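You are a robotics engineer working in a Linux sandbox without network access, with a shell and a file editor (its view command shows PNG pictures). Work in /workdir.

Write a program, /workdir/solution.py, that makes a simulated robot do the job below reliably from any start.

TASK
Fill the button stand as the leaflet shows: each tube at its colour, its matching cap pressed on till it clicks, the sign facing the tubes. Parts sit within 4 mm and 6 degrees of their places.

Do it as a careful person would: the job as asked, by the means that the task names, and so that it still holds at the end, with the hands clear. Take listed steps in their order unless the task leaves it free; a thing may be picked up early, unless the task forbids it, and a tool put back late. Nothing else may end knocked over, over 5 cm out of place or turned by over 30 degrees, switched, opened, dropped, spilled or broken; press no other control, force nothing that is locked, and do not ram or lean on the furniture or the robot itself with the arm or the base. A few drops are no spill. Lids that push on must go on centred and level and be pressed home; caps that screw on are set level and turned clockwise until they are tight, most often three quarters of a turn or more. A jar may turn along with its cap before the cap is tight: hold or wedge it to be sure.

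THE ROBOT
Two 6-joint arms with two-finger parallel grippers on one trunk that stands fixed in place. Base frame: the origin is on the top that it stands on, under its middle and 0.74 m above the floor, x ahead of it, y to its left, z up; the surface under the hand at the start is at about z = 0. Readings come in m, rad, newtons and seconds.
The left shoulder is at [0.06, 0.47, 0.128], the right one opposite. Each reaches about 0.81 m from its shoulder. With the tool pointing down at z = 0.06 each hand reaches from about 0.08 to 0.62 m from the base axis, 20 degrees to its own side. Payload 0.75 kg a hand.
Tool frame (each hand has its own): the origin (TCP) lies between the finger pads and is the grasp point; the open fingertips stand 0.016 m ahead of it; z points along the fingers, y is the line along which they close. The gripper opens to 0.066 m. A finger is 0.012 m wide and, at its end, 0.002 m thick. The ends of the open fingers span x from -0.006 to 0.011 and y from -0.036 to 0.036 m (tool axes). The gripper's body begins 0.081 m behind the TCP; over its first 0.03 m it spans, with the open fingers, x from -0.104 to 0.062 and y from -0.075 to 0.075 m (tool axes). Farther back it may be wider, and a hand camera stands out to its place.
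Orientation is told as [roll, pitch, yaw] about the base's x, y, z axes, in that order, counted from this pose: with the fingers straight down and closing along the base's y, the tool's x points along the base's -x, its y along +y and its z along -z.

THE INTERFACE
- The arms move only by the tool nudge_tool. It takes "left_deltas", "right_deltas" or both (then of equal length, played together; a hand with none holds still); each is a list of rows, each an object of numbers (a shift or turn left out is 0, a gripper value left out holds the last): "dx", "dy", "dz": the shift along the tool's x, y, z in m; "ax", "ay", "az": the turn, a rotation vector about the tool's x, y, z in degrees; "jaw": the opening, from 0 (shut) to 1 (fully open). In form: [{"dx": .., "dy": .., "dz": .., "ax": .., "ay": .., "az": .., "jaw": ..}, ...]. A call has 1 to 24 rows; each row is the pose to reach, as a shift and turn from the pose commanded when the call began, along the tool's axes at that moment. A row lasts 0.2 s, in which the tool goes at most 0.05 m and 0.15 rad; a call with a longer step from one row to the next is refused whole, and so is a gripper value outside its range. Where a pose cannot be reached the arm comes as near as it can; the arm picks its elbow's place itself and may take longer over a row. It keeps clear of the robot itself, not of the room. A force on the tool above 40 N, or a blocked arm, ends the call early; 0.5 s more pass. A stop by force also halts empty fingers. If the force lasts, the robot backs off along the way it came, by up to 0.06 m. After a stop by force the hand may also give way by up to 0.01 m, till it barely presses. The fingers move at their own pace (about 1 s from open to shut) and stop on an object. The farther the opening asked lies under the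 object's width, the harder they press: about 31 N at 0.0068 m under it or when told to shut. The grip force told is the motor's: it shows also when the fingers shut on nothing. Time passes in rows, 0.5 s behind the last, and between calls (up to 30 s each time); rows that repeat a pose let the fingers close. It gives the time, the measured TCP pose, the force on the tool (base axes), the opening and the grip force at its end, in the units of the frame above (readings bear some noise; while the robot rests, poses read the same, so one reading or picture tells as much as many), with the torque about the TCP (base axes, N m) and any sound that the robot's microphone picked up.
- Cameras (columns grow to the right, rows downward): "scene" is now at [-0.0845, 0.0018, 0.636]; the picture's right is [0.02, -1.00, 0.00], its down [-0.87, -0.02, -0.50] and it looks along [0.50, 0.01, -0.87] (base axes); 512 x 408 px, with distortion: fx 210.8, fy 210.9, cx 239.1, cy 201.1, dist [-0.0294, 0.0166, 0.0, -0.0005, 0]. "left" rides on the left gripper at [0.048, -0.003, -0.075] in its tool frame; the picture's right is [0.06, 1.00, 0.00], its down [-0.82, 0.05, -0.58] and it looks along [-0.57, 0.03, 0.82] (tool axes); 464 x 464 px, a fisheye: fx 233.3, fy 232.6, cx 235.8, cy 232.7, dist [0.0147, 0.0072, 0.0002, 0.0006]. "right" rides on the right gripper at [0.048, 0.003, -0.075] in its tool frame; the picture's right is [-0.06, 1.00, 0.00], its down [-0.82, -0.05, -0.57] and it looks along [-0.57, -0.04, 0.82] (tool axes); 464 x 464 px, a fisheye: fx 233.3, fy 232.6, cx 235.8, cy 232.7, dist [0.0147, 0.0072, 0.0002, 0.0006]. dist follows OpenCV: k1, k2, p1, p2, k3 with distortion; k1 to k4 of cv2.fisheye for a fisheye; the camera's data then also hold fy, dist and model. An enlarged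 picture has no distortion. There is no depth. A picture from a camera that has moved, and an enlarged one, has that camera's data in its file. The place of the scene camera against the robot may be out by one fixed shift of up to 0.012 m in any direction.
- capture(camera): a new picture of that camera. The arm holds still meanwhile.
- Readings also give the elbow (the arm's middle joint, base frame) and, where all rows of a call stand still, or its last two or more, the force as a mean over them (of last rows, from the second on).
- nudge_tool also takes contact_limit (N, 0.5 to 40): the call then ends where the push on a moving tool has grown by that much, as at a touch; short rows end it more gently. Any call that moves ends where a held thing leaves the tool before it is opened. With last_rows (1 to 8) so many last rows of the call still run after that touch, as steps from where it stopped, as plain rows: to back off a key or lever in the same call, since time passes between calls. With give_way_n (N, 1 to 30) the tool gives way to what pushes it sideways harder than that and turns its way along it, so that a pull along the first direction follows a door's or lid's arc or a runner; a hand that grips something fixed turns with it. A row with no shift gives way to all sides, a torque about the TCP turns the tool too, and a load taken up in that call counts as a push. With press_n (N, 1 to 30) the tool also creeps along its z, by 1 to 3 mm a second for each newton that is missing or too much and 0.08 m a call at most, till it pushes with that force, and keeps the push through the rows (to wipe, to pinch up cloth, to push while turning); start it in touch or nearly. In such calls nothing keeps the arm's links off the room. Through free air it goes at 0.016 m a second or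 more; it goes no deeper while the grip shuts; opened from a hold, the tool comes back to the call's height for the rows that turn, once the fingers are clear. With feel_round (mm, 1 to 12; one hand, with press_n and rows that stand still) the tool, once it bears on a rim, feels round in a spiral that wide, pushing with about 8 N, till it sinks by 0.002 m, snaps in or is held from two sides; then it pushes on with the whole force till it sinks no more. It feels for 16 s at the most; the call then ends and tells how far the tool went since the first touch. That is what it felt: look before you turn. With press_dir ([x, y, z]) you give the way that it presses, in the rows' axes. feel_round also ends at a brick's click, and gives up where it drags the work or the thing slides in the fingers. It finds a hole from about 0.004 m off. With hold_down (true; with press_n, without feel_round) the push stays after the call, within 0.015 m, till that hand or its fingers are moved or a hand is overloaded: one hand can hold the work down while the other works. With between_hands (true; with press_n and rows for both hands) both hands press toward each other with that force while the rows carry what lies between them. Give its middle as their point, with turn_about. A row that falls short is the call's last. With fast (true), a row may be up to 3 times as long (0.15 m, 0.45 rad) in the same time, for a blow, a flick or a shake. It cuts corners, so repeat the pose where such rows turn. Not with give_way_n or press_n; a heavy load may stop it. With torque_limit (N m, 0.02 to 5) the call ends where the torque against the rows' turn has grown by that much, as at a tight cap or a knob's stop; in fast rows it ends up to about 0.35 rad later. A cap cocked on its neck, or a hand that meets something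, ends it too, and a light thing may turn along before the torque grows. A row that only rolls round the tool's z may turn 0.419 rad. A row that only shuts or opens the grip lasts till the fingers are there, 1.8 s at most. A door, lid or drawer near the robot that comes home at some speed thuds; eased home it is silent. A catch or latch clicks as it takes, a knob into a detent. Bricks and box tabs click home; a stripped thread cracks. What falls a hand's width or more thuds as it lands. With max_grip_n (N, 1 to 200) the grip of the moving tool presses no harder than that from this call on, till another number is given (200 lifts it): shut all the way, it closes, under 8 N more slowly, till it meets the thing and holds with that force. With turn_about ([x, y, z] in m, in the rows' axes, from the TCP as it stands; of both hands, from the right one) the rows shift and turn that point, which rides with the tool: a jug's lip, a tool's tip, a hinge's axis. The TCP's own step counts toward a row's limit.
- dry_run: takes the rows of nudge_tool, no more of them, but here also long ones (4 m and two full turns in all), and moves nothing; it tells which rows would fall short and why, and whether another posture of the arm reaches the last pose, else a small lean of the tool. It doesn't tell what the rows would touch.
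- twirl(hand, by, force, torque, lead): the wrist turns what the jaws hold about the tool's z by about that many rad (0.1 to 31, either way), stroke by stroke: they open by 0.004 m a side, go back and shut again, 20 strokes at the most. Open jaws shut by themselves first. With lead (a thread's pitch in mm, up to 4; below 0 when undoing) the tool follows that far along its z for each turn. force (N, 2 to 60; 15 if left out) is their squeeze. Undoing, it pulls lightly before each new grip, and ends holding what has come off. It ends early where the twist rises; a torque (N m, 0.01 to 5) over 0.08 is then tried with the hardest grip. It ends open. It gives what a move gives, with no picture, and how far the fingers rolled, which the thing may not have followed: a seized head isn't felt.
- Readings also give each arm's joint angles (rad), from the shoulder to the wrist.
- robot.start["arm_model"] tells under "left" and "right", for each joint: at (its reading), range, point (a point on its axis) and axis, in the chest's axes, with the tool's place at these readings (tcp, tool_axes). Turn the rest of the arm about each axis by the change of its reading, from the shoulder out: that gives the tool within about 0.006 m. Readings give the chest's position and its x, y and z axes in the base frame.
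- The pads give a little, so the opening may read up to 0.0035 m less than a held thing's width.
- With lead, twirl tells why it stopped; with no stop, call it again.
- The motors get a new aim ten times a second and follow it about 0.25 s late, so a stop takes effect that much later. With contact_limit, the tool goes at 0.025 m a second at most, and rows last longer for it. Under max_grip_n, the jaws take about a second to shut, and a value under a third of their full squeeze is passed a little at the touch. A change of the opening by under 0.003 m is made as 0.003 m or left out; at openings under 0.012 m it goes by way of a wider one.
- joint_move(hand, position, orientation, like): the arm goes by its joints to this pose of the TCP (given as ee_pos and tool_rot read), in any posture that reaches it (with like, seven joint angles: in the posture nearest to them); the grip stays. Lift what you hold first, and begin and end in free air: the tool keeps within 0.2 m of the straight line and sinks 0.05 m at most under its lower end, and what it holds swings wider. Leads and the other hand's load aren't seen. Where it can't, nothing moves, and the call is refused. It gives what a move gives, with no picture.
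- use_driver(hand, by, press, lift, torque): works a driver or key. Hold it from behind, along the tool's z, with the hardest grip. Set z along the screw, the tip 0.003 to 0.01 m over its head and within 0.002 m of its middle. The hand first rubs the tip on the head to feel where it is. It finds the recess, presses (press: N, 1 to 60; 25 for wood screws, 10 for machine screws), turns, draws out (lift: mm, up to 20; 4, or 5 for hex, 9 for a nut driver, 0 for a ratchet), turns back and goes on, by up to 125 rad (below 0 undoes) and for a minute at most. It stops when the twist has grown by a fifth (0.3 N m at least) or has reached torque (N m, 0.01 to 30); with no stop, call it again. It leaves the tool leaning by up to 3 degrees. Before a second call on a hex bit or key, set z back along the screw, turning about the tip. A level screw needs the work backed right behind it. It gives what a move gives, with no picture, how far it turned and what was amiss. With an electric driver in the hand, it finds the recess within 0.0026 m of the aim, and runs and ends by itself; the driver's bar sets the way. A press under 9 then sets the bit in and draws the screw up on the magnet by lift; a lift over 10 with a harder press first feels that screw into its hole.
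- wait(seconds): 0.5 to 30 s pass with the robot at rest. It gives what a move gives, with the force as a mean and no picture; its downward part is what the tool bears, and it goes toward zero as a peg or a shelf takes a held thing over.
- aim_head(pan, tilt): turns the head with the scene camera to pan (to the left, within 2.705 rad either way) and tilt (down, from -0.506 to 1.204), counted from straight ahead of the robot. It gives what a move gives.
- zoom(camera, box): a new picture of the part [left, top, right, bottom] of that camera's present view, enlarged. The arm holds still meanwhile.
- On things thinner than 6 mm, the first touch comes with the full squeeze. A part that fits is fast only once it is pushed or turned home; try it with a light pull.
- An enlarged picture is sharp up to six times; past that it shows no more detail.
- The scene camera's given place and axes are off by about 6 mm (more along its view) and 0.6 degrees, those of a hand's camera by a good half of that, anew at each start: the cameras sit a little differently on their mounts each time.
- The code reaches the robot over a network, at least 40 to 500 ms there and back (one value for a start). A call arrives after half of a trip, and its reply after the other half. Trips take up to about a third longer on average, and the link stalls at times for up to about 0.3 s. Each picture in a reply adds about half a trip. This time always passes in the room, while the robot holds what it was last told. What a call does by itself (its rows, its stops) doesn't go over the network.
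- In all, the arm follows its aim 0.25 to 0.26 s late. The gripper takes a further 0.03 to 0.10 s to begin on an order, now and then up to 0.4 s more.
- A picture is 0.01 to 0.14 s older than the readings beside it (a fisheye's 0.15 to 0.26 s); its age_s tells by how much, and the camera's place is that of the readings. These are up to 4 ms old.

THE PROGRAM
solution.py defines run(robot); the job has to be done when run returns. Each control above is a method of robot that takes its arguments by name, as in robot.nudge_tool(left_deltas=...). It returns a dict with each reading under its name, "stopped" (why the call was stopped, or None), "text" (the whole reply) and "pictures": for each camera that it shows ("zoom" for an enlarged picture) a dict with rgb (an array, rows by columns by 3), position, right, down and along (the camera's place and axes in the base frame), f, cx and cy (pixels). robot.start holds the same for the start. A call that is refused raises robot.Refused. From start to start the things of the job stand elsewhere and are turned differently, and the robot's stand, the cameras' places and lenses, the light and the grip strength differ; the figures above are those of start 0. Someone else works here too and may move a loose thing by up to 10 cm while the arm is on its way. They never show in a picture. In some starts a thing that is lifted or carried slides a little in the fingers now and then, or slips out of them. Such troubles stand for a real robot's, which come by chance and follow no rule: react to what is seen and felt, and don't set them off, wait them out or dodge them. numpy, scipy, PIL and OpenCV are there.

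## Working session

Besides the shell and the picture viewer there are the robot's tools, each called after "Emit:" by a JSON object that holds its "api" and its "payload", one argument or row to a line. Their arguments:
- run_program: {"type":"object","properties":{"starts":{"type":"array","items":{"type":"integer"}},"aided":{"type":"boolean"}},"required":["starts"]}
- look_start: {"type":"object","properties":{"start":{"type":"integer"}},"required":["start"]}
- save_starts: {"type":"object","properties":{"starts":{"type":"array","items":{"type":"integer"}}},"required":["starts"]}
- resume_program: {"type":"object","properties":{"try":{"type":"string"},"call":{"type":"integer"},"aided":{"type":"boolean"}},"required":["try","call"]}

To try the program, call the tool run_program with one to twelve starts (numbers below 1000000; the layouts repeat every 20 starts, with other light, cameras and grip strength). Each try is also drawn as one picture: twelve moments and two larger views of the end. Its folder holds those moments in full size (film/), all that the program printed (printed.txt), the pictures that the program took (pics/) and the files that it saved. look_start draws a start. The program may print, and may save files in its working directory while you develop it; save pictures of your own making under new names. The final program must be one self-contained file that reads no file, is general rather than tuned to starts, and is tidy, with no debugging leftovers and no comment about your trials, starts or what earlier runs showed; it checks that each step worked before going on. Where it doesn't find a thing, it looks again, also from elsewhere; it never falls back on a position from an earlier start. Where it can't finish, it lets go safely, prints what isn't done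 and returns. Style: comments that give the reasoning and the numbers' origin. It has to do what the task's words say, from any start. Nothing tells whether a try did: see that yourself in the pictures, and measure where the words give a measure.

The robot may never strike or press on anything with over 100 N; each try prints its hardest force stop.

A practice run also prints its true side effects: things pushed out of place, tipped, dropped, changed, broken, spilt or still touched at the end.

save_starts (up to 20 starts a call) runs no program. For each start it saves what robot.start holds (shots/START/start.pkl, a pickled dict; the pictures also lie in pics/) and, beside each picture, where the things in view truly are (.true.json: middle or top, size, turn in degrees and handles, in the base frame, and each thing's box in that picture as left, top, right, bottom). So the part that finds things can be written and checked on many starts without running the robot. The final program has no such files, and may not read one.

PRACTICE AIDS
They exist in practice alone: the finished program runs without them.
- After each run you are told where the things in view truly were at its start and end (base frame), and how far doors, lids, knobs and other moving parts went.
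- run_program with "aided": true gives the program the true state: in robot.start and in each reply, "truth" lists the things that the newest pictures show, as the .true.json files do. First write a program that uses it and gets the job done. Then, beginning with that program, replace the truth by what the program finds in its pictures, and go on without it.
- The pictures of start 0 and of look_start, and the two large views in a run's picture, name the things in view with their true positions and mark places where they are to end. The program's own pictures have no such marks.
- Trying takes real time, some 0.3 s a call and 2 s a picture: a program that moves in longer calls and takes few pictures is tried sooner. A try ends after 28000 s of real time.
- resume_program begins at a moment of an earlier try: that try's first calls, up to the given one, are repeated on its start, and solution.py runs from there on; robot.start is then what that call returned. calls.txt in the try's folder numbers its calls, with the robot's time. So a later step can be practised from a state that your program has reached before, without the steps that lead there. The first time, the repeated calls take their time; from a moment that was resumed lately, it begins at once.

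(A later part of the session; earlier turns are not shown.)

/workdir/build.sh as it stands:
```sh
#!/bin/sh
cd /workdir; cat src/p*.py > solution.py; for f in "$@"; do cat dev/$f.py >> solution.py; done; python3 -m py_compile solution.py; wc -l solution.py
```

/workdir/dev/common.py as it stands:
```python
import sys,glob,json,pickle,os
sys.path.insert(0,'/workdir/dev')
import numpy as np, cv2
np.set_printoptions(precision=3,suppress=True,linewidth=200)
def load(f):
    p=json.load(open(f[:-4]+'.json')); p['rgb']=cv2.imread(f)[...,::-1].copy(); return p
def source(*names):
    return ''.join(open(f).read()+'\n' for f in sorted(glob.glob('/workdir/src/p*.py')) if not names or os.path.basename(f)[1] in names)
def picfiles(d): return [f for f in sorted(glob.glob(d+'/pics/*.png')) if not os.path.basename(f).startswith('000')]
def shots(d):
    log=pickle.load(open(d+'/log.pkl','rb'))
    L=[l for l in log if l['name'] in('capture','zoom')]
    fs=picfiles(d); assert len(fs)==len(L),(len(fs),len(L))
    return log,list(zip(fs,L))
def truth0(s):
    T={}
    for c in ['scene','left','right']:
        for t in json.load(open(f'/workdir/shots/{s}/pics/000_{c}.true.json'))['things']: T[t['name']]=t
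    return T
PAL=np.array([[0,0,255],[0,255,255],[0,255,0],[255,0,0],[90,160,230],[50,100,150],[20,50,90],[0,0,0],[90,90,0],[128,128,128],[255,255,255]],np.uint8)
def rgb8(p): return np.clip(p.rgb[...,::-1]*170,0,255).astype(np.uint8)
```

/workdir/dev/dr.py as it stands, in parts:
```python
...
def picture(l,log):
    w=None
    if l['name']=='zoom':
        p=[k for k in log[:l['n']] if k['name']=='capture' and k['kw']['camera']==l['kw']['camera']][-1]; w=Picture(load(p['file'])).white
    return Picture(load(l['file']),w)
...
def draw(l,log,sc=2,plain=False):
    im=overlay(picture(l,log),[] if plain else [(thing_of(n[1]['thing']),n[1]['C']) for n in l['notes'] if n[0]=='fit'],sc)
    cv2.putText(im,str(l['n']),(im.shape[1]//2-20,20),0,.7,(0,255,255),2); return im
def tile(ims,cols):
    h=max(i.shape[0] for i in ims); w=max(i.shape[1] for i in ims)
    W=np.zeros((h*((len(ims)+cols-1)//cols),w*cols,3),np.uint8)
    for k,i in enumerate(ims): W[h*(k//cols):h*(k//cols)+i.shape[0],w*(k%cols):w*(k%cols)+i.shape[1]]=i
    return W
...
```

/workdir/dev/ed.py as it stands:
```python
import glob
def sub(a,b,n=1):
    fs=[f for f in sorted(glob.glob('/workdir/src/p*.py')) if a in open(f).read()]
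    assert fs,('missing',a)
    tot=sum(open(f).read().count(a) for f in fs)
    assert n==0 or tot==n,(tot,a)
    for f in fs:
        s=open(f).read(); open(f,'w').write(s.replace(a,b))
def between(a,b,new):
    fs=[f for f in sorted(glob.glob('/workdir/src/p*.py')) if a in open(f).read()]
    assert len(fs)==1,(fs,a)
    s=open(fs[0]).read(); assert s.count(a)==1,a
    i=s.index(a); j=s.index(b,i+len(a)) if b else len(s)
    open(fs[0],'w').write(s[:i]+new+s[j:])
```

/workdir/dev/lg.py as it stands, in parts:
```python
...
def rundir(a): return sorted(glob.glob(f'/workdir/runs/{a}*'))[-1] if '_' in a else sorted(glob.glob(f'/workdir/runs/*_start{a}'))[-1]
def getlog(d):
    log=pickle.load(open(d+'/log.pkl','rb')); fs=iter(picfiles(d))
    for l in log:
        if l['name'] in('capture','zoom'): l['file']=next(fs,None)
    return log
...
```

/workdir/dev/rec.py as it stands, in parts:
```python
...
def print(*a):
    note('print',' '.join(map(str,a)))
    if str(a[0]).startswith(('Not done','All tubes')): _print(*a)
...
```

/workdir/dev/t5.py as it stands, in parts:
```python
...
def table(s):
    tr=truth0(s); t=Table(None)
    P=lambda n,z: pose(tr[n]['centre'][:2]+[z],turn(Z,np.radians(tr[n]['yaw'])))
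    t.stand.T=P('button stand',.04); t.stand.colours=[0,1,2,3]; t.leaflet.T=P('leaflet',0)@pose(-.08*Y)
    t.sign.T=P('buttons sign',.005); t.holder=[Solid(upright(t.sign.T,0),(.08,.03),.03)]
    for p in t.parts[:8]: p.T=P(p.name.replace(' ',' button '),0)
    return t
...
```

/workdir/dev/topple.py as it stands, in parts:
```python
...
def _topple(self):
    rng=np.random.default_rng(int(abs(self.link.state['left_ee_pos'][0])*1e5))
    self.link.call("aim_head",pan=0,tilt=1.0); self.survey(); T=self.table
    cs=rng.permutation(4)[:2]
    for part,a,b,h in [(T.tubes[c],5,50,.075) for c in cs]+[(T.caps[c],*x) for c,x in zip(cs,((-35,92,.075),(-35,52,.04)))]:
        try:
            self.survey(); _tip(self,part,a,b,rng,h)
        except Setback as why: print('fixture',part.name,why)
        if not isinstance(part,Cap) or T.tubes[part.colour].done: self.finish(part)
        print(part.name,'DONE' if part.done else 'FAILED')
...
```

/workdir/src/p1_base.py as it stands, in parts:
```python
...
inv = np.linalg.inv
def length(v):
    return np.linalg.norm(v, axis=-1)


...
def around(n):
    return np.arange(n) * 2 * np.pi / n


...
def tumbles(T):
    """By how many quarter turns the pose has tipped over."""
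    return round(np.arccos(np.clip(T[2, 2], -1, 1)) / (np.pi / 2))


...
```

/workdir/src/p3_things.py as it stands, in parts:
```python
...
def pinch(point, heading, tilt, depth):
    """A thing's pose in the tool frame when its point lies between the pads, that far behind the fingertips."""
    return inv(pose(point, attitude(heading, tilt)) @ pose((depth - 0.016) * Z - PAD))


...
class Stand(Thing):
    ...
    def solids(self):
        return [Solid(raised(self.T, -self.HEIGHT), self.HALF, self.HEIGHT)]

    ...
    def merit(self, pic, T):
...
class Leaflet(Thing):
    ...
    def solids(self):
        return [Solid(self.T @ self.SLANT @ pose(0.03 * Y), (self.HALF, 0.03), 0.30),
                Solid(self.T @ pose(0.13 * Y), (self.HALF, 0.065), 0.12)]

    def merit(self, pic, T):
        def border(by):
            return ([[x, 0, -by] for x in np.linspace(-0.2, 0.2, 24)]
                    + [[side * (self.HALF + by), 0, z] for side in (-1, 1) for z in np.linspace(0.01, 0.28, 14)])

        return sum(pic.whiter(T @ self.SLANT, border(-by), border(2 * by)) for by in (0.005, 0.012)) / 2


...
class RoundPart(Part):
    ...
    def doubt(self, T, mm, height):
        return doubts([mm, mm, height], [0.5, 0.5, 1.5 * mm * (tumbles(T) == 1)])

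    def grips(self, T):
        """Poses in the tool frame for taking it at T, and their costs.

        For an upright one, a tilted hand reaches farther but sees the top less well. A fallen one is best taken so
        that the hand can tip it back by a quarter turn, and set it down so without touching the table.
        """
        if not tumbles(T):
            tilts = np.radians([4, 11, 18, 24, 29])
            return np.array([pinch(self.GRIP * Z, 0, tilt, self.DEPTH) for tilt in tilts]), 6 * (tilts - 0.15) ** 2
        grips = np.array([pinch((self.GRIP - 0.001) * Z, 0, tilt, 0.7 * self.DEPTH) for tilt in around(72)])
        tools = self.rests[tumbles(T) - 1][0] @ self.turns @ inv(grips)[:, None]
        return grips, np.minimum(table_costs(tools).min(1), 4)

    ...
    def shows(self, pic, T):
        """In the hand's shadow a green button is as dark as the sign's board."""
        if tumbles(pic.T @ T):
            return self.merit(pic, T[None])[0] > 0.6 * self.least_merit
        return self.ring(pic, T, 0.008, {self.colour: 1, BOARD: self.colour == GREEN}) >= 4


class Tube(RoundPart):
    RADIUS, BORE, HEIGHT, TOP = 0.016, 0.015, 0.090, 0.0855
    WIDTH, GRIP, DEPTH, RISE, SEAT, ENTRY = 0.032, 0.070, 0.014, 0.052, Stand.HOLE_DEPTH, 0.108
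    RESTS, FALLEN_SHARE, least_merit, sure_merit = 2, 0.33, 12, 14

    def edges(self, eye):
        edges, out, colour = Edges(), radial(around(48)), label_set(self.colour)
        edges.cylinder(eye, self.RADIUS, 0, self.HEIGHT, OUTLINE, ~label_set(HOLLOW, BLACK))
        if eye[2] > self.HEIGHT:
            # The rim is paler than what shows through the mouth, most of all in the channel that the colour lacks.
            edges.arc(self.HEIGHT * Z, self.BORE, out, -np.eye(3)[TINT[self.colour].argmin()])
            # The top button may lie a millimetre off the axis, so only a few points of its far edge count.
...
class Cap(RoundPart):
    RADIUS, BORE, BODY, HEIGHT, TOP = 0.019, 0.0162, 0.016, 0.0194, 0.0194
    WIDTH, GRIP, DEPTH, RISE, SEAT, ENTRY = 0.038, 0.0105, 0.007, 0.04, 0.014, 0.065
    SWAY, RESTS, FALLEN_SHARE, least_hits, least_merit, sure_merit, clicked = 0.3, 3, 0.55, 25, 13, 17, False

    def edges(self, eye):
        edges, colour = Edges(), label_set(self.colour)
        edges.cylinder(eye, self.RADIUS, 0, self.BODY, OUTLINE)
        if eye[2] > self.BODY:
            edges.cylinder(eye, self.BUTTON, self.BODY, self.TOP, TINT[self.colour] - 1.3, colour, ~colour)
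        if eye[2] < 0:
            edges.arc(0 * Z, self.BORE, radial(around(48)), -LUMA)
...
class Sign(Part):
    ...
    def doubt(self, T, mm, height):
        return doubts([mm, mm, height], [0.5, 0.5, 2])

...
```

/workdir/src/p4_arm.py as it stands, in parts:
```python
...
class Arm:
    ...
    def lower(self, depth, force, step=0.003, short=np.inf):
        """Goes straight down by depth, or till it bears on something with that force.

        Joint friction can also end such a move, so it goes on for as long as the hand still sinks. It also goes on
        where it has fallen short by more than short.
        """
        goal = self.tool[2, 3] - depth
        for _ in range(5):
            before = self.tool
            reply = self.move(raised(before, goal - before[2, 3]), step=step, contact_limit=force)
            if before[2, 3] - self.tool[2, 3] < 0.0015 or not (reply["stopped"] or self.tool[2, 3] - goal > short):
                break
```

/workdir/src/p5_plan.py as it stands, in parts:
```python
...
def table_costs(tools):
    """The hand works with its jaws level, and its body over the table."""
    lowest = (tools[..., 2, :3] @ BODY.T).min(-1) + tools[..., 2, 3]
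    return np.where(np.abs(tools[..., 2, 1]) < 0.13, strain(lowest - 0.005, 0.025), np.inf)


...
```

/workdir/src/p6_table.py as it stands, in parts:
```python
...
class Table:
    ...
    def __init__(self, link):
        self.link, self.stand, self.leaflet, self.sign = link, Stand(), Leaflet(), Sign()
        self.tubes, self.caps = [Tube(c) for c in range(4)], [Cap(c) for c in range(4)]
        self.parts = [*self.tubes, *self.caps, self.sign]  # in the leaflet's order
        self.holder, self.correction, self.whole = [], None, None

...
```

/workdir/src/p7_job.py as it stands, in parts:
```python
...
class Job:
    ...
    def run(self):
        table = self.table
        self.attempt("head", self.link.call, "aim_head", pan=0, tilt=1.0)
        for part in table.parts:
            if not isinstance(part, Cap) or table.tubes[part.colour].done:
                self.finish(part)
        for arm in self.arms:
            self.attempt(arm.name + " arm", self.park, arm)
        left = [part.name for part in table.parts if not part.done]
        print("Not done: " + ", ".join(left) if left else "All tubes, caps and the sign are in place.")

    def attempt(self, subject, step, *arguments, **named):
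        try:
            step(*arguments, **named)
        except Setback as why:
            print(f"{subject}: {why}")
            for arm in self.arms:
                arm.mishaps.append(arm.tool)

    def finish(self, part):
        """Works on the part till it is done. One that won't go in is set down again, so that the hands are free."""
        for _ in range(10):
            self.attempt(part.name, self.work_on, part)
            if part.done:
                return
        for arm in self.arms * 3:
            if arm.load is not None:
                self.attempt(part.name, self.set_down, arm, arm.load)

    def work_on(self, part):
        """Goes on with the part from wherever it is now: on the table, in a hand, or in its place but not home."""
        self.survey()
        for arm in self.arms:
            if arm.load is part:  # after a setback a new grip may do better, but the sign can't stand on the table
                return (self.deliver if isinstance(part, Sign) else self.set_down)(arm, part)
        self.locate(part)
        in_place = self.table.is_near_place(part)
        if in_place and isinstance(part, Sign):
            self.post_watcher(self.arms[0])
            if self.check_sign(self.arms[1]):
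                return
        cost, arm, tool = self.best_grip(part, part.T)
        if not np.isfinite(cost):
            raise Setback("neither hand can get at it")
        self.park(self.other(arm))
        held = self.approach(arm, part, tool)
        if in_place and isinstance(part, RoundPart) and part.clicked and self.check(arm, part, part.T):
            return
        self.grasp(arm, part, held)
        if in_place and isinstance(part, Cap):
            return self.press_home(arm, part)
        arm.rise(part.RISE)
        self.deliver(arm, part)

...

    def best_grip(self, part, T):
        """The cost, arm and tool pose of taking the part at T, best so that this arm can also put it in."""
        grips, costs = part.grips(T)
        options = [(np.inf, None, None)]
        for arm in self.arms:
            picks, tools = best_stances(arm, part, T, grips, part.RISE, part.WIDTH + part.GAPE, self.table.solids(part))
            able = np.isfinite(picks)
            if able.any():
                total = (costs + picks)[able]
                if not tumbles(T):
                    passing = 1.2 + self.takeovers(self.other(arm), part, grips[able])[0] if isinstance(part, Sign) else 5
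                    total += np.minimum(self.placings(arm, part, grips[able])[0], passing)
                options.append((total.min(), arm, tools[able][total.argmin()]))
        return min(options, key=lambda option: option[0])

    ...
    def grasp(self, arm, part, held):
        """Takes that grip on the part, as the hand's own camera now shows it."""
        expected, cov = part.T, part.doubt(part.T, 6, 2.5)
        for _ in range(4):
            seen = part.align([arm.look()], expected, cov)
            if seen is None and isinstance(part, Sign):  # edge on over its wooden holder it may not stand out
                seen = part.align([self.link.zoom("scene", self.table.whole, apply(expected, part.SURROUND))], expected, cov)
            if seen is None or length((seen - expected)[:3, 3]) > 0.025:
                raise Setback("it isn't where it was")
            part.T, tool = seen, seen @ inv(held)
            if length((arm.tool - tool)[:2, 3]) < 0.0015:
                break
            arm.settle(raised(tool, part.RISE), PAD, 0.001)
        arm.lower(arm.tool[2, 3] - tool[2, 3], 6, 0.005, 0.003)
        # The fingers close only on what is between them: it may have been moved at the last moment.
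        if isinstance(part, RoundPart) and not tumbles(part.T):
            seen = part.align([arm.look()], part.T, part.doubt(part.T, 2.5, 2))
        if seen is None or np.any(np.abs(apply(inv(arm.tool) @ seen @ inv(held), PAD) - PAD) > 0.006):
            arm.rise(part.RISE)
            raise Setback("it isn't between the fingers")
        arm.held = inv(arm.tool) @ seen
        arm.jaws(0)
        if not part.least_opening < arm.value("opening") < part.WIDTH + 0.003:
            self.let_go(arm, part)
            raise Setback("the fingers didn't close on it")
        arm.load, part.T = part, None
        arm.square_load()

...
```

View /workdir/view/a.png

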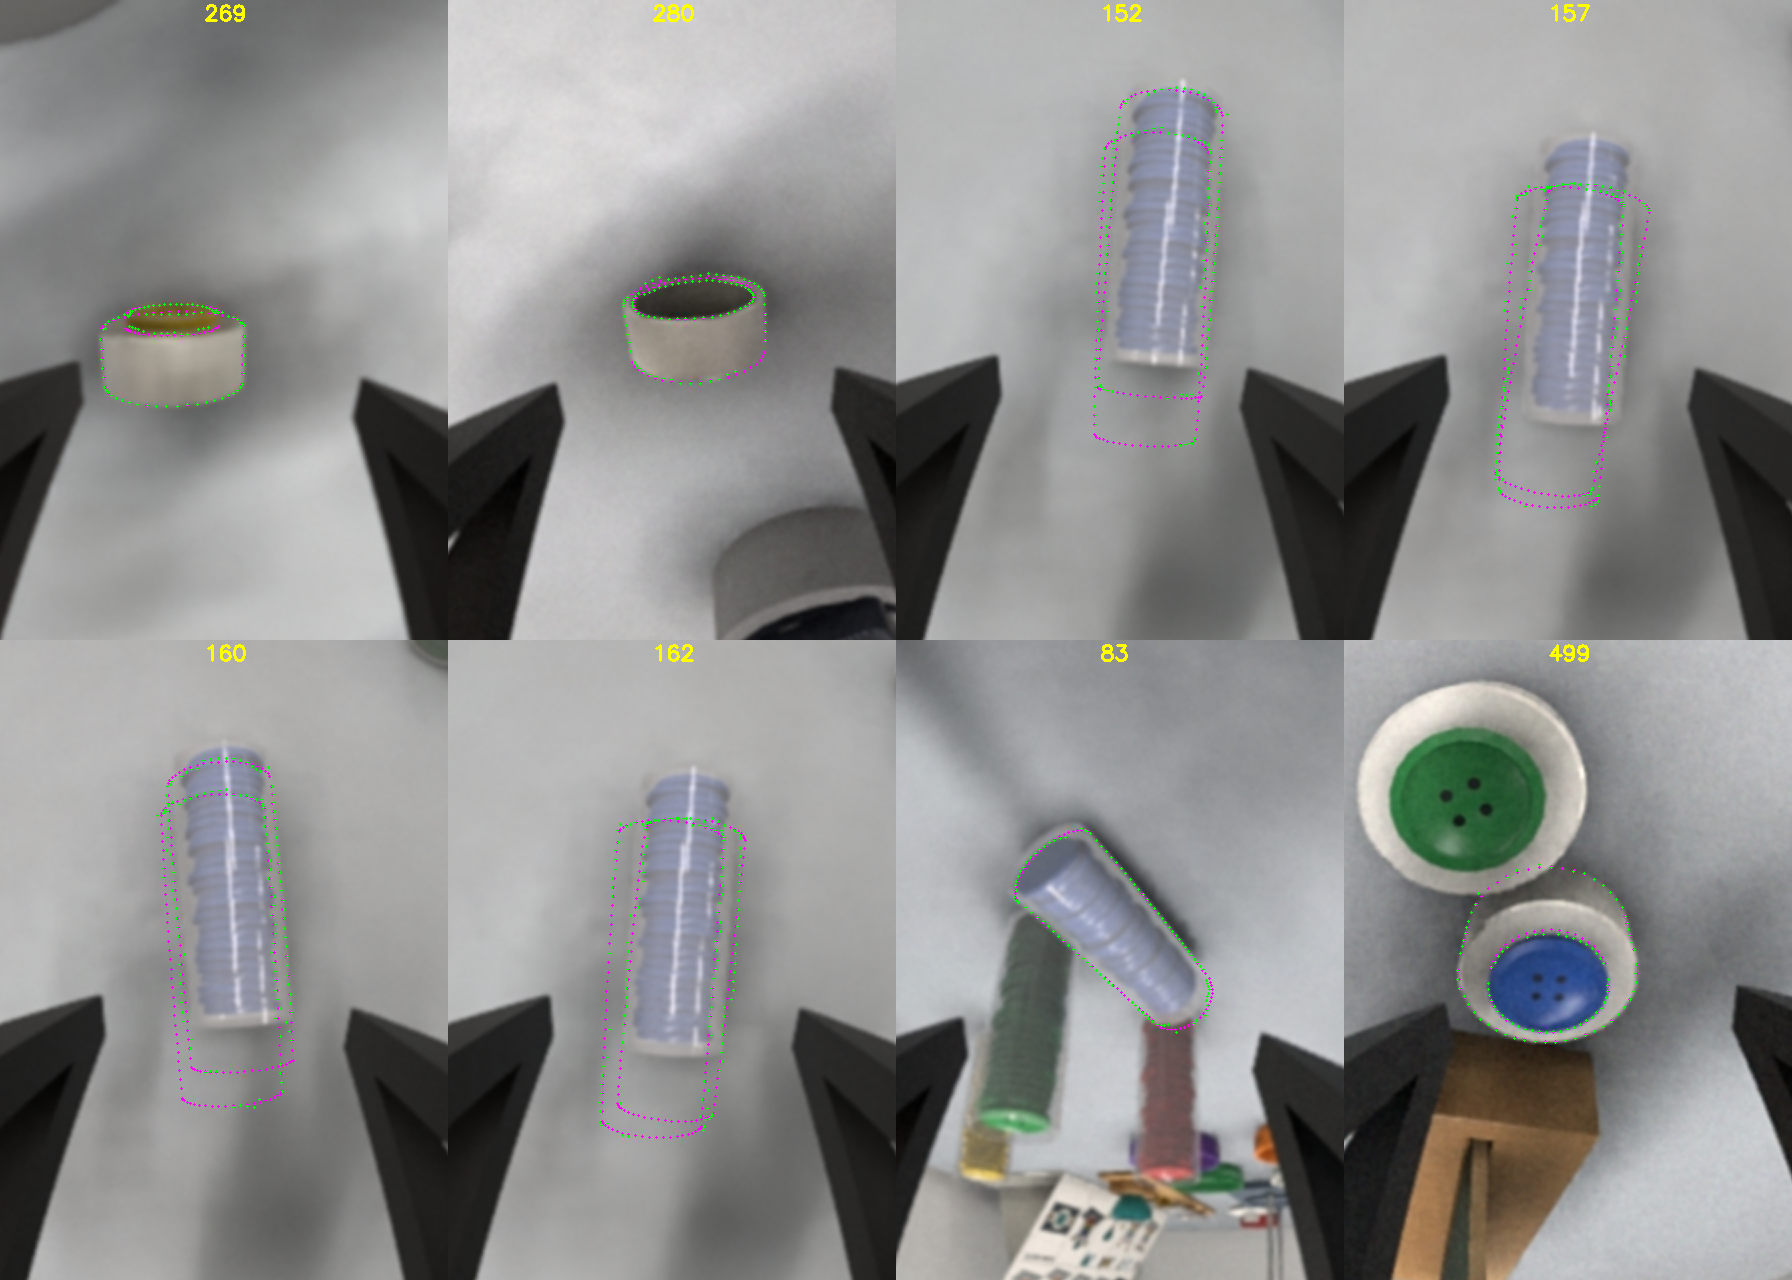

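```bash
cd /workdir/dev; python3 - <<'E'
from ed import *
sub('''        """In the hand's shadow a green button is as dark as the sign's board."""
        if tumbles(pic.T @ T):
            return self.merit(pic, T[None])[0] > 0.6 * self.least_merit
''','''        """In the hand's shadow a green button is as dark as the sign's board, and a cap no paler than the table."""
        if tumbles(pic.T @ T):
            return isinstance(self, Cap) or self.merit(pic, T[None])[0] > 0.6 * self.least_merit
''')
sub("expected, cov = part.T, part.doubt(part.T, 6, 2.5)","expected, doubt = part.T, 12 if tumbles(part.T) else 6  # in mm; a slanting look tells the place less well\n        cov = part.doubt(expected, doubt, 2.5)")
sub("length((seen - expected)[:3, 3]) > 0.025:","length((seen - expected)[:3, 3]) > 0.004 * doubt:")
sub('''        grips = np.array([pinch((self.GRIP - 0.001) * Z, 0, tilt, 0.7 * self.DEPTH) for tilt in around(72)])
        tools = self.rests[tumbles(T) - 1][0] @ self.turns @ inv(grips)[:, None]
        return grips, np.minimum(table_costs(tools).min(1), 4)''','''        grips = np.array([pinch(z * Z, 0, tilt, 0.7 * self.DEPTH) for z in self.FALLEN_GRIPS for tilt in around(72)])
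        tools = self.rests[tumbles(T) - 1][0] @ self.turns @ inv(grips)[:, None]
        return grips, np.minimum(table_costs(tools).min(1), 4) + 10 * np.repeat(self.GRIP - np.array(self.FALLEN_GRIPS), 72)''')
sub("    RESTS, FALLEN_SHARE, least_merit, sure_merit = 2, 0.33, 12, 14","    RESTS, FALLEN_GRIPS, FALLEN_SHARE = 2, (0.069, 0.048), 0.33\n    least_merit, sure_merit = 12, 14")
sub("    SWAY, RESTS, FALLEN_SHARE, least_hits, least_merit, sure_merit, clicked = 0.3, 3, 0.55, 25, 13, 17, False","    RESTS, FALLEN_GRIPS, FALLEN_SHARE = 3, (0.0095,), 0.55\n    SWAY, least_hits, least_merit, sure_merit, clicked = 0.3, 25, 13, 17, False")
sub('''        for part in table.parts:
            if not isinstance(part, Cap) or table.tubes[part.colour].done:
                self.finish(part)
''','''        for step in (table.tubes, table.caps, [table.sign]):  # the leaflet's order
            for part in step * 3:  # a part that is hemmed in may be free once its neighbours are gone
                if not part.done and (not isinstance(part, Cap) or table.tubes[part.colour].done):
                    self.finish(part)
''')
sub("[*self.tubes, *self.caps, self.sign]  # in the leaflet's order","[*self.tubes, *self.caps, self.sign]")
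sub("for _ in range(10):\n            self.attempt(part.name, self.work_on, part)","for _ in range(5):\n            self.attempt(part.name, self.work_on, part)")
sub('''    def best_grip(self, part, T):''','''    def best_grip(self, part, T, give=0):''')
sub('''part.RISE, part.WIDTH + part.GAPE, self.table.solids(part))
            able''','''part.RISE, part.WIDTH + part.GAPE, self.table.solids(part), give)
            able''')
sub('''        cost, arm, tool = self.best_grip(part, part.T)
        if not np.isfinite(cost):
''','''        _, arm, tool = self.best_grip(part, part.T)
        if arm is None:
            _, arm, tool = self.best_grip(part, part.T, 0.005)
        if arm is None:
''')
E
sed -i 's/if not isinstance(part,Cap) or T.tubes\[part.colour\].done: self.finish(part)/for _ in range(2):\n            if not part.done and (not isinstance(part,Cap) or T.tubes[part.colour].done): self.finish(part)/' topple.py; cd ..; ./build.sh topple rec
```

```text
1842 solution.py
```

Emit:
{"api": "run_program", "payload": {
  "starts": [16,18,17,19,3],
  "aided": true
}}

```text
start 16: the program ran to its end; ended at 757 s after 388 calls; force stops 0; side effects: none; picture: runs/019_start16/film.png
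truly, at the start (base frame, m): button stand middle [0.288, 0.001, 0.02], turned 6.0 degrees; red button tube middle [0.314, 0.285, 0.045], turned 146.0 degrees; yellow button tube middle [0.416, 0.272, 0.045], turned 101.0 degrees; green button tube middle [0.339, 0.2, 0.045], turned 61.0 degrees; blue button tube middle [0.384, 0.132, 0.045], turned 115.0 degrees; buttons sign middle [0.455, -0.327, 0.085], turned -80.0 degrees; red button cap middle [0.305, -0.129, 0.01], turned -87.0 degrees; yellow button cap middle [0.25, -0.215, 0.01], turned 2.0 degrees; green button cap middle [0.415, -0.183, 0.01], turned 45.0 degrees; blue button cap middle [0.173, -0.236, 0.01], turned -51.0 degrees; sign holder middle [0.455, -0.327, 0.015], turned -80.0 degrees; leaflet middle [0.585, 0.055, 0.133], turned -89.0 degrees; orange sieve middle [0.26, 0.508, 0.012], turned -65.0 degrees; purple sieve middle [0.385, 0.508, 0.012], turned 35.0 degrees
truly, at the end (base frame, m): button stand middle [0.288, 0.001, 0.02], turned 6.0 degrees; red button tube middle [0.314, 0.285, 0.045], turned 146.0 degrees; yellow button tube middle [0.416, 0.272, 0.045], turned 101.0 degrees; green button tube middle [0.319, -0.008, 0.059], turned 126.0 degrees; blue button tube middle [0.375, -0.002, 0.059], turned -127.0 degrees; buttons sign middle [0.458, -0.327, 0.085], turned -80.0 degrees; red button cap middle [0.305, -0.129, 0.01], turned -87.0 degrees; yellow button cap middle [0.25, -0.215, 0.01], turned 2.0 degrees; green button cap middle [0.319, -0.008, 0.1], turned 111.0 degrees; blue button cap middle [0.375, -0.002, 0.1], turned -104.0 degrees; orange sieve middle [0.26, 0.508, 0.012], turned -65.0 degrees; leaflet middle [0.585, 0.055, 0.133], turned -89.0 degrees; purple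 sieve middle [0.385, 0.508, 0.012], turned 35.0 degrees; catch pan middle [0.26, 0.638, 0.012], turned -90.0 degrees; green sieve middle [0.385, 0.638, 0.012], turned -15.0 degrees; sign holder middle [0.455, -0.327, 0.015], turned -80.0 degrees

start 18: the program ran to its end; ended at 867 s after 422 calls; force stops 0; side effects: none; picture: runs/019_start18/film.png
truly, at the start (base frame, m): button stand middle [0.387, 0.061, 0.02], turned -178.0 degrees; red button tube middle [0.356, 0.176, 0.045], turned 157.0 degrees; yellow button tube middle [0.491, 0.186, 0.045], turned -167.0 degrees; green button tube middle [0.273, 0.172, 0.045], turned -42.0 degrees; blue button tube middle [0.41, 0.281, 0.045], turned -34.0 degrees; buttons sign middle [0.573, -0.143, 0.085], turned -89.0 degrees; red button cap middle [0.436, -0.136, 0.01], turned 16.0 degrees; yellow button cap middle [0.199, -0.026, 0.01], turned -58.0 degrees; green button cap middle [0.429, -0.273, 0.01], turned 91.0 degrees; blue button cap middle [0.175, -0.205, 0.01], turned 50.0 degrees; leaflet middle [0.647, 0.187, 0.133], turned -91.0 degrees; sign holder middle [0.573, -0.143, 0.015], turned -89.0 degrees
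truly, at the end (base frame, m): button stand middle [0.387, 0.061, 0.02], turned -178.0 degrees; red button tube middle [0.356, 0.176, 0.045], turned 157.0 degrees; yellow button tube middle [0.491, 0.186, 0.045], turned -167.0 degrees; green button tube middle [0.358, 0.072, 0.059], turned 42.0 degrees; blue button tube middle [0.3, 0.07, 0.059], turned 53.0 degrees; buttons sign middle [0.573, -0.143, 0.085], turned -89.0 degrees; red button cap middle [0.436, -0.136, 0.01], turned 16.0 degrees; yellow button cap middle [0.199, -0.026, 0.01], turned -58.0 degrees; green button cap middle [0.358, 0.072, 0.1], turned -118.0 degrees; blue button cap middle [0.3, 0.07, 0.1], turned -140.0 degrees; leaflet middle [0.647, 0.187, 0.133], turned -91.0 degrees; sign holder middle [0.573, -0.143, 0.015], turned -89.0 degrees

start 17: the program ran to its end; ended at 640 s after 375 calls; force stops 0; side effects: none; picture: runs/019_start17/film.png
truly, at the start (base frame, m): button stand middle [0.297, 0.006, 0.02], turned -162.0 degrees; red button tube middle [0.208, 0.242, 0.045], turned -34.0 degrees; yellow button tube middle [0.281, 0.317, 0.045], turned 30.0 degrees; green button tube middle [0.284, 0.188, 0.045], turned -75.0 degrees; blue button tube middle [0.417, 0.169, 0.045], turned 19.0 degrees; buttons sign middle [0.561, -0.224, 0.085], turned -101.0 degrees; red button cap middle [0.346, -0.181, 0.01], turned -49.0 degrees; yellow button cap middle [0.222, -0.187, 0.01], turned -36.0 degrees; green button cap middle [0.414, -0.333, 0.01], turned -137.0 degrees; blue button cap middle [0.145, -0.276, 0.01], turned 63.0 degrees; leaflet middle [0.623, 0.169, 0.133], turned -87.0 degrees; sign holder middle [0.561, -0.224, 0.015], turned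 -101.0 degrees
truly, at the end (base frame, m): button stand middle [0.297, 0.006, 0.02], turned -162.0 degrees; red button tube middle [0.377, 0.044, 0.059], turned 116.0 degrees; yellow button tube middle [0.321, 0.026, 0.059], turned 50.0 degrees; green button tube middle [0.284, 0.188, 0.045], turned -75.0 degrees; blue button tube middle [0.417, 0.169, 0.045], turned 19.0 degrees; buttons sign middle [0.561, -0.224, 0.085], turned -101.0 degrees; red button cap middle [0.377, 0.044, 0.1], turned -176.0 degrees; yellow button cap middle [0.321, 0.026, 0.1], turned 39.0 degrees; green button cap middle [0.414, -0.333, 0.01], turned -137.0 degrees; blue button cap middle [0.145, -0.276, 0.01], turned 63.0 degrees; leaflet middle [0.623, 0.169, 0.133], turned -87.0 degrees; orange sieve middle [0.26, 0.558, 0.012], turned -65.0 degrees; purple sieve middle [0.385, 0.558, 0.012], turned 35.0 degrees; catch pan middle [0.26, 0.688, 0.012], turned -90.0 degrees; sign holder middle [0.561, -0.224, 0.015], turned -101.0 degrees; green sieve middle [0.385, 0.688, 0.012], turned -15.0 degrees

start 19: the program crashed; ended at 20 s after 11 calls; force stops 0; side effects: none; picture: runs/019_start19/film.png
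truly, at the start (base frame, m): button stand middle [0.4, -0.107, 0.02], turned -131.0 degrees; red button tube middle [0.485, 0.11, 0.045], turned -113.0 degrees; yellow button tube middle [0.38, 0.228, 0.045], turned -104.0 degrees; green button tube middle [0.21, 0.057, 0.045], turned -73.0 degrees; blue button tube middle [0.376, 0.136, 0.045], turned -99.0 degrees; buttons sign middle [0.479, -0.34, 0.085], turned -75.0 degrees; red button cap middle [0.371, -0.279, 0.01], turned -73.0 degrees; yellow button cap middle [0.188, -0.192, 0.01], turned 70.0 degrees; green button cap middle [0.347, -0.359, 0.01], turned -154.0 degrees; blue button cap middle [0.226, -0.283, 0.01], turned 70.0 degrees; sign holder middle [0.479, -0.34, 0.015], turned -75.0 degrees; leaflet middle [0.653, -0.006, 0.133], turned -92.0 degrees
truly, at the end (base frame, m): button stand middle [0.4, -0.107, 0.02], turned -131.0 degrees; red button tube middle [0.485, 0.11, 0.045], turned -113.0 degrees; yellow button tube middle [0.38, 0.228, 0.045], turned -104.0 degrees; green button tube middle [0.21, 0.057, 0.045], turned -73.0 degrees; blue button tube middle [0.376, 0.136, 0.045], turned -99.0 degrees; buttons sign middle [0.479, -0.34, 0.085], turned -75.0 degrees; red button cap middle [0.371, -0.279, 0.01], turned -73.0 degrees; yellow button cap middle [0.188, -0.192, 0.01], turned 70.0 degrees; green button cap middle [0.347, -0.359, 0.01], turned -154.0 degrees; blue button cap middle [0.226, -0.283, 0.01], turned 70.0 degrees; sign holder middle [0.479, -0.34, 0.015], turned -75.0 degrees; leaflet middle [0.653, -0.006, 0.133], turned -92.0 degrees
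Traceback (most recent call last):
  File "solution.py", line 1841, in run
    try: _run0(robot)
         ~~~~~^^^^^^^
  File "solution.py", line 1769, in run
    Job(robot).run()
    ~~~~~~~~~~~~~~^^
  File "solution.py", line 1790, in _topple
    self.link.call("aim_head",pan=0,tilt=1.0); self.survey(); T=self.table
                                               ~~~~~~~~~~~^^
  File "solution.py", line 1377, in survey
    self.calibrate(next(arm for arm in self.arms if not arm.calibrated))
    ~~~~~~~~~~~~~~^^^^^^^^^^^^^^^^^^^^^^^^^^^^^^^^^^^^^^^^^^^^^^^^^^^^^^
  File "solution.py", line 1454, in calibrate
    arm.find_itself(pic, stand)
    ~~~~~~~~~~~~~~~^^^^^^^^^^^^
  File "solution.py", line 924, in find_itself
    raise Setback(f"the {self.name} hand doesn't see the stand where it was")
<run_path>.Setback: the left hand doesn't see the stand where it was

start 3: the program ran to its end; ended at 803 s after 420 calls; force stops 0; side effects: none; picture: runs/019_start3/film.png
truly, at the start (base frame, m): button stand middle [0.397, 0.043, 0.02], turned 2.0 degrees; red button tube middle [0.438, 0.226, 0.045], turned -106.0 degrees; yellow button tube middle [0.384, 0.37, 0.045], turned 138.0 degrees; green button tube middle [0.282, 0.178, 0.045], turned 44.0 degrees; blue button tube middle [0.285, 0.262, 0.045], turned 141.0 degrees; buttons sign middle [0.479, -0.209, 0.085], turned -81.0 degrees; red button cap middle [0.301, -0.121, 0.01], turned 64.0 degrees; yellow button cap middle [0.222, -0.014, 0.01], turned 156.0 degrees; green button cap middle [0.27, -0.285, 0.01], turned -113.0 degrees; blue button cap middle [0.105, -0.133, 0.01], turned 168.0 degrees; sign holder middle [0.479, -0.209, 0.015], turned -81.0 degrees; leaflet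 middle [0.643, 0.114, 0.133], turned -92.0 degrees
truly, at the end (base frame, m): button stand middle [0.397, 0.043, 0.02], turned 2.0 degrees; red button tube middle [0.438, 0.226, 0.045], turned -106.0 degrees; yellow button tube middle [0.369, 0.03, 0.059], turned 27.0 degrees; green button tube middle [0.282, 0.178, 0.045], turned 44.0 degrees; blue button tube middle [0.485, 0.035, 0.059], turned -80.0 degrees; buttons sign middle [0.479, -0.209, 0.085], turned -81.0 degrees; red button cap middle [0.301, -0.121, 0.01], turned 64.0 degrees; yellow button cap middle [0.369, 0.029, 0.1], turned -93.0 degrees; green button cap middle [0.27, -0.285, 0.01], turned -113.0 degrees; blue button cap middle [0.485, 0.035, 0.1], turned -66.0 degrees; leaflet middle [0.643, 0.114, 0.133], turned -92.0 degrees; sign holder middle [0.479, -0.209, 0.015], turned -81.0 degrees
```

```bash
cd /workdir/dev; python3 sm.py 019 | grep -v "DONE$" | cut -c1-200; python3 lg.py 019_start19 1-11 | cut -c1-260; python3 dr.py 019_start19 3,9,11 1.3
```

```text
019_start3 420 snaps 2  tube[194.8 0.6 153.3 1.1] t0 cap[174.1 1.2 328.1 1.2] t0 sign[73.2 -292.9 -9.0] t0 
019_start16 388 snaps 2  tube[293.3 277.1 0.9 0.8] t0 cap[151.3 219.8 1.0 0.8] t0 sign[134.8 -382.2 -9.0] t2 
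019_start17 375 snaps 2  tube[1.0 0.4 166.4 132.0] t0 cap[1.1 0.5 381.9 288.8] t0 sign[-180.0 262.1 -9.0] t0 
     98:yellow tube: the yellow tube left the fingers
     115:yellow tube: the yellow tube left the fingers
     245:fixture yellow cap it isn't where it was
019_start18 422 snaps 2  tube[105.0 112.2 0.4 0.4] t0 cap[229.3 165.5 0.5 0.5] t0 sign[-178.8 172.2 -9.0] t0 
     344:blue cap: no camera shows it
019_start19 11 snaps 0  tube[148.8 270.5 241.0 184.7] t0 cap[149.9 173.4 214.3 183.5] t0 sign[124.0 174.3 -9.0] t0 
1  aim_ N
2 survey>park>travel nudg l n20 p[278.5 440.0 265.0] F[1.0 -0.5 0.9] o66.0
3 survey>park>travel nudg r n11 p[279.9 -440.1 270.5] F[1.7 0.3 0.8] o66.0
4 survey>survey capt s
5 survey>survey zoom s | stand [3.1 -4.5 6.1][-0.4 0.6 -0.2] 405/0.87
6 survey>survey zoom s | stand [-0.1 -0.1 -0.0][0.0 0.0 -0.0] 408/0.88
7 survey>survey zoom s | yellow tube [0.6 2.1 -0.1][0.0 0.1 -0.6] 59/0.55 | yellow tube [0.6 2.1 -0.2][0.0 0.1 -0.6] 57/0.53 | yellow tube [2.1 3.4 -2.2][-0.0 0.1 3.2] 54/0.33 | yellow tube [-0.3 3.7 -1.1][-0.0 0.1 2.7] 41/0.25 | yellow cap [-1.8 -0.9 1.3][0.0
8 survey>survey zoom s | yellow tube [1.2 -0.1 -0.2][0.0 0.0 -3.0] 40/0.25 | yellow tube [1.3 0.2 -0.2][-0.0 0.1 0.1] 32/0.20 | yellow tube [1.6 2.6 -1.3][-0.0 0.1 0.9] 39/0.24 | yellow tube [1.7 2.6 -1.4][-0.0 0.1 1.0] 38/0.23 | yellow cap [0.2 -1.5 -0.8][0.0
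9 survey>survey zoom s | sign [-1.7 -0.3 1.4][-0.2 0.2 -3.0] 179/0.68
10 urvey>calibrate>vantage>travel nudg l n20 p[325.0 48.0 196.4] F[-2.1 3.3 -1.2] o66.0
11 survey>calibrate>vantage capt l | fingers [3.2 1.9 -4.6][-0.2 0.0 0.1] 124/0.98 | stand [18.6 12.8 -0.1][0.6 0.4 -0.9] 116/0.25 | stand [-0.6 -2.4 4.8][-1.3 0.6 3.4] 30/0.06 | stand [18.7 13.4 0.8][0.7 0.3 -0.8] 116/0.25 | stand [1.1 -1.1 1.6][-0.6 0.6 3.6]Traceback (most recent call last):
  File "/workdir/dev/dr.py", line 30, in <module>
    ims=[draw(log[int(n)-1],log,sc,len(sys.argv)>5) for n in sys.argv[2].split(',')]
         ~~~~^^^^^^^^^^^^^^^^^^^^^^^^^^^^^^^^^^^^^^
  File "/workdir/dev/dr.py", line 20, in draw
    im=overlay(picture(l,log),[] if plain else [(thing_of(n[1]['thing']),n[1]['C']) for n in l['notes'] if n[0]=='fit'],sc)
               ~~~~~~~^^^^^^^
  File "/workdir/dev/dr.py", line 11, in picture
    return Picture(load(l['file']),w)
                        ~^^^^^^^^
KeyError: 'file'
```

View /workdir/view/a.png

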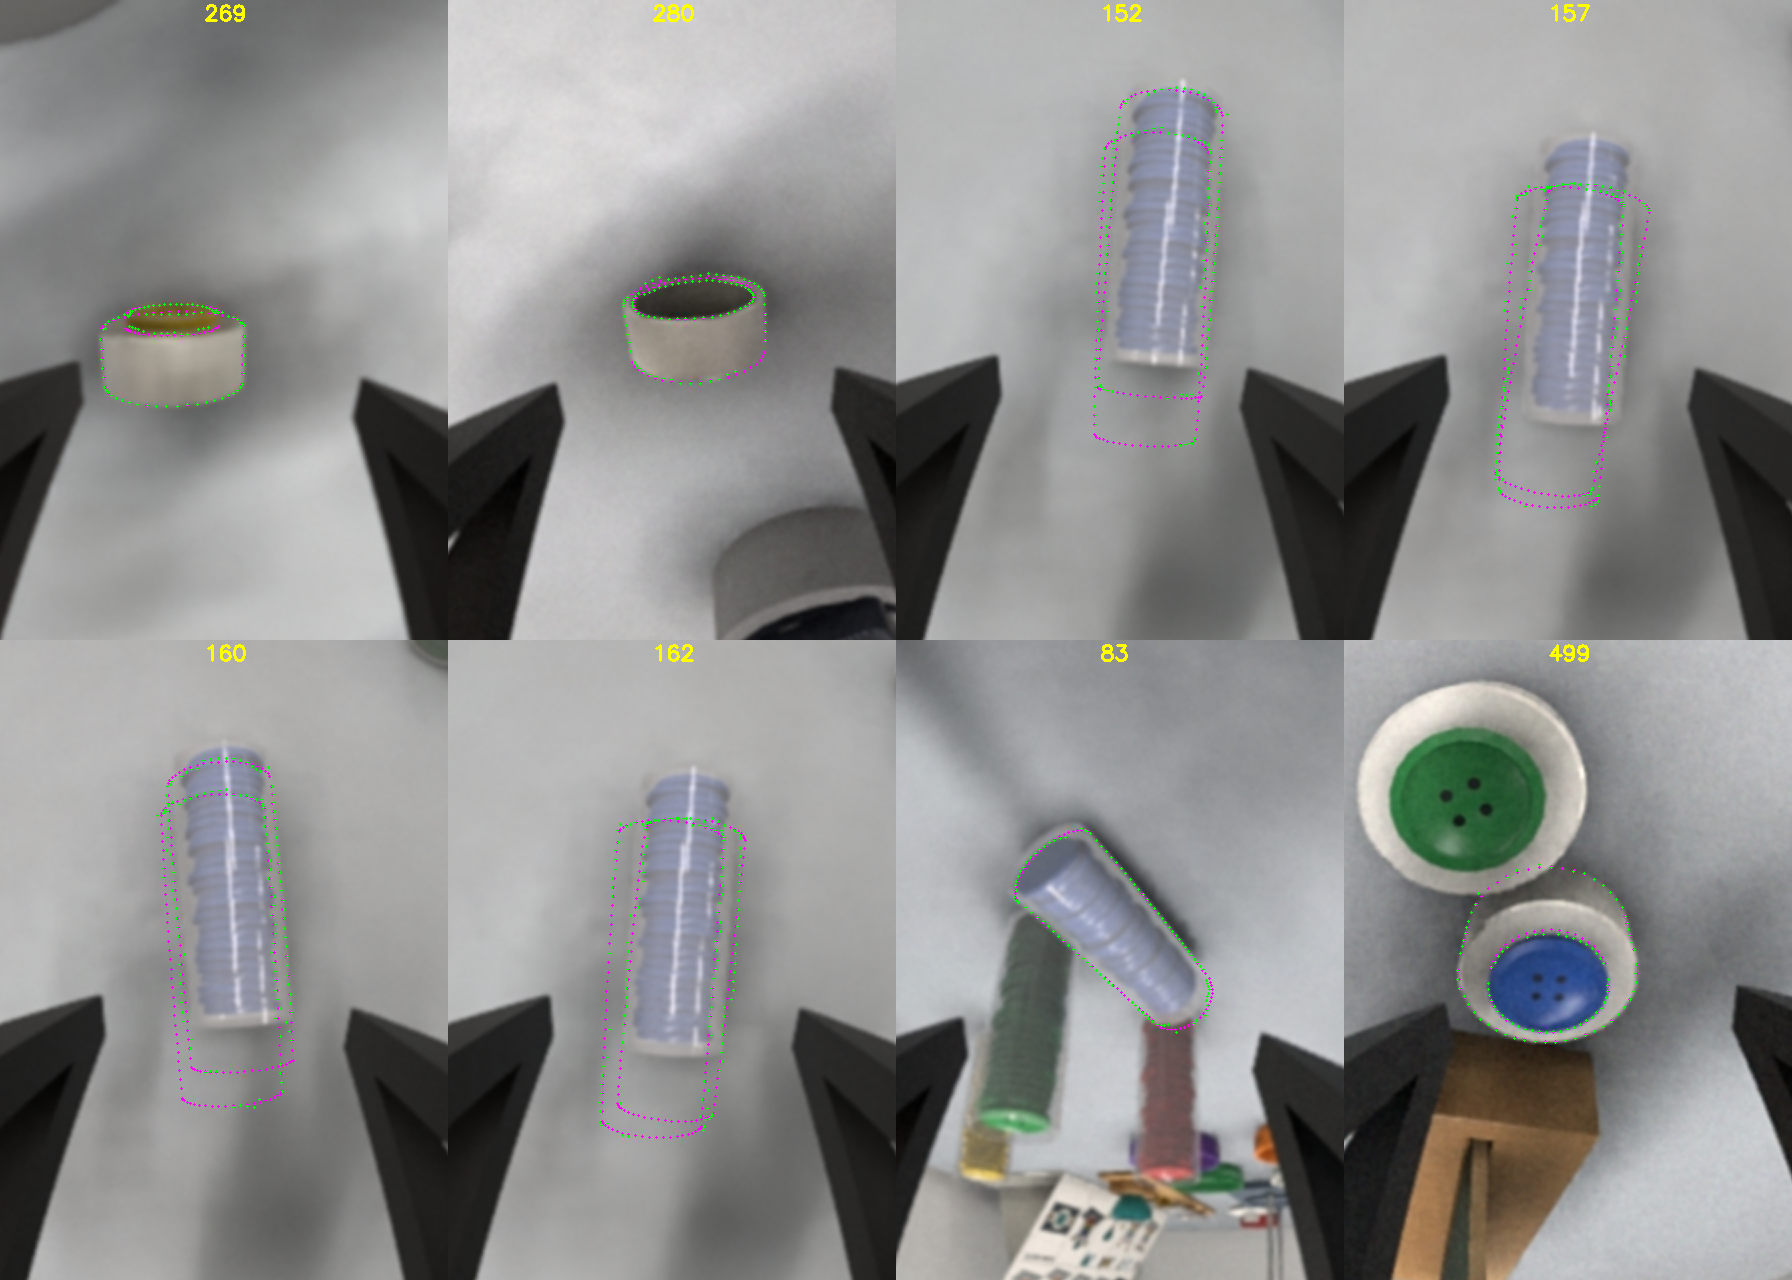

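```bash
cd /workdir/dev; python3 - <<'E'
import sys; sys.argv=['x']
from dr import *
log=getlog(rundir('019_start19')); ims=[]
for n in (7,11):
    l=log[n-1]; pic=picture(l,log); print(pic.white,pic.grain)
    a=draw(l,log,1.3,n==7); ims+=[a,cv2.resize(PAL[pic.labels],a.shape[1::-1],interpolation=0)]
cv2.imwrite('/workdir/view/a.png',tile(ims,2))
E
```

```text
[183.  180.5 168. ] 0.01904231868684292
[242. 234. 219.] 0.011158308014273643
```

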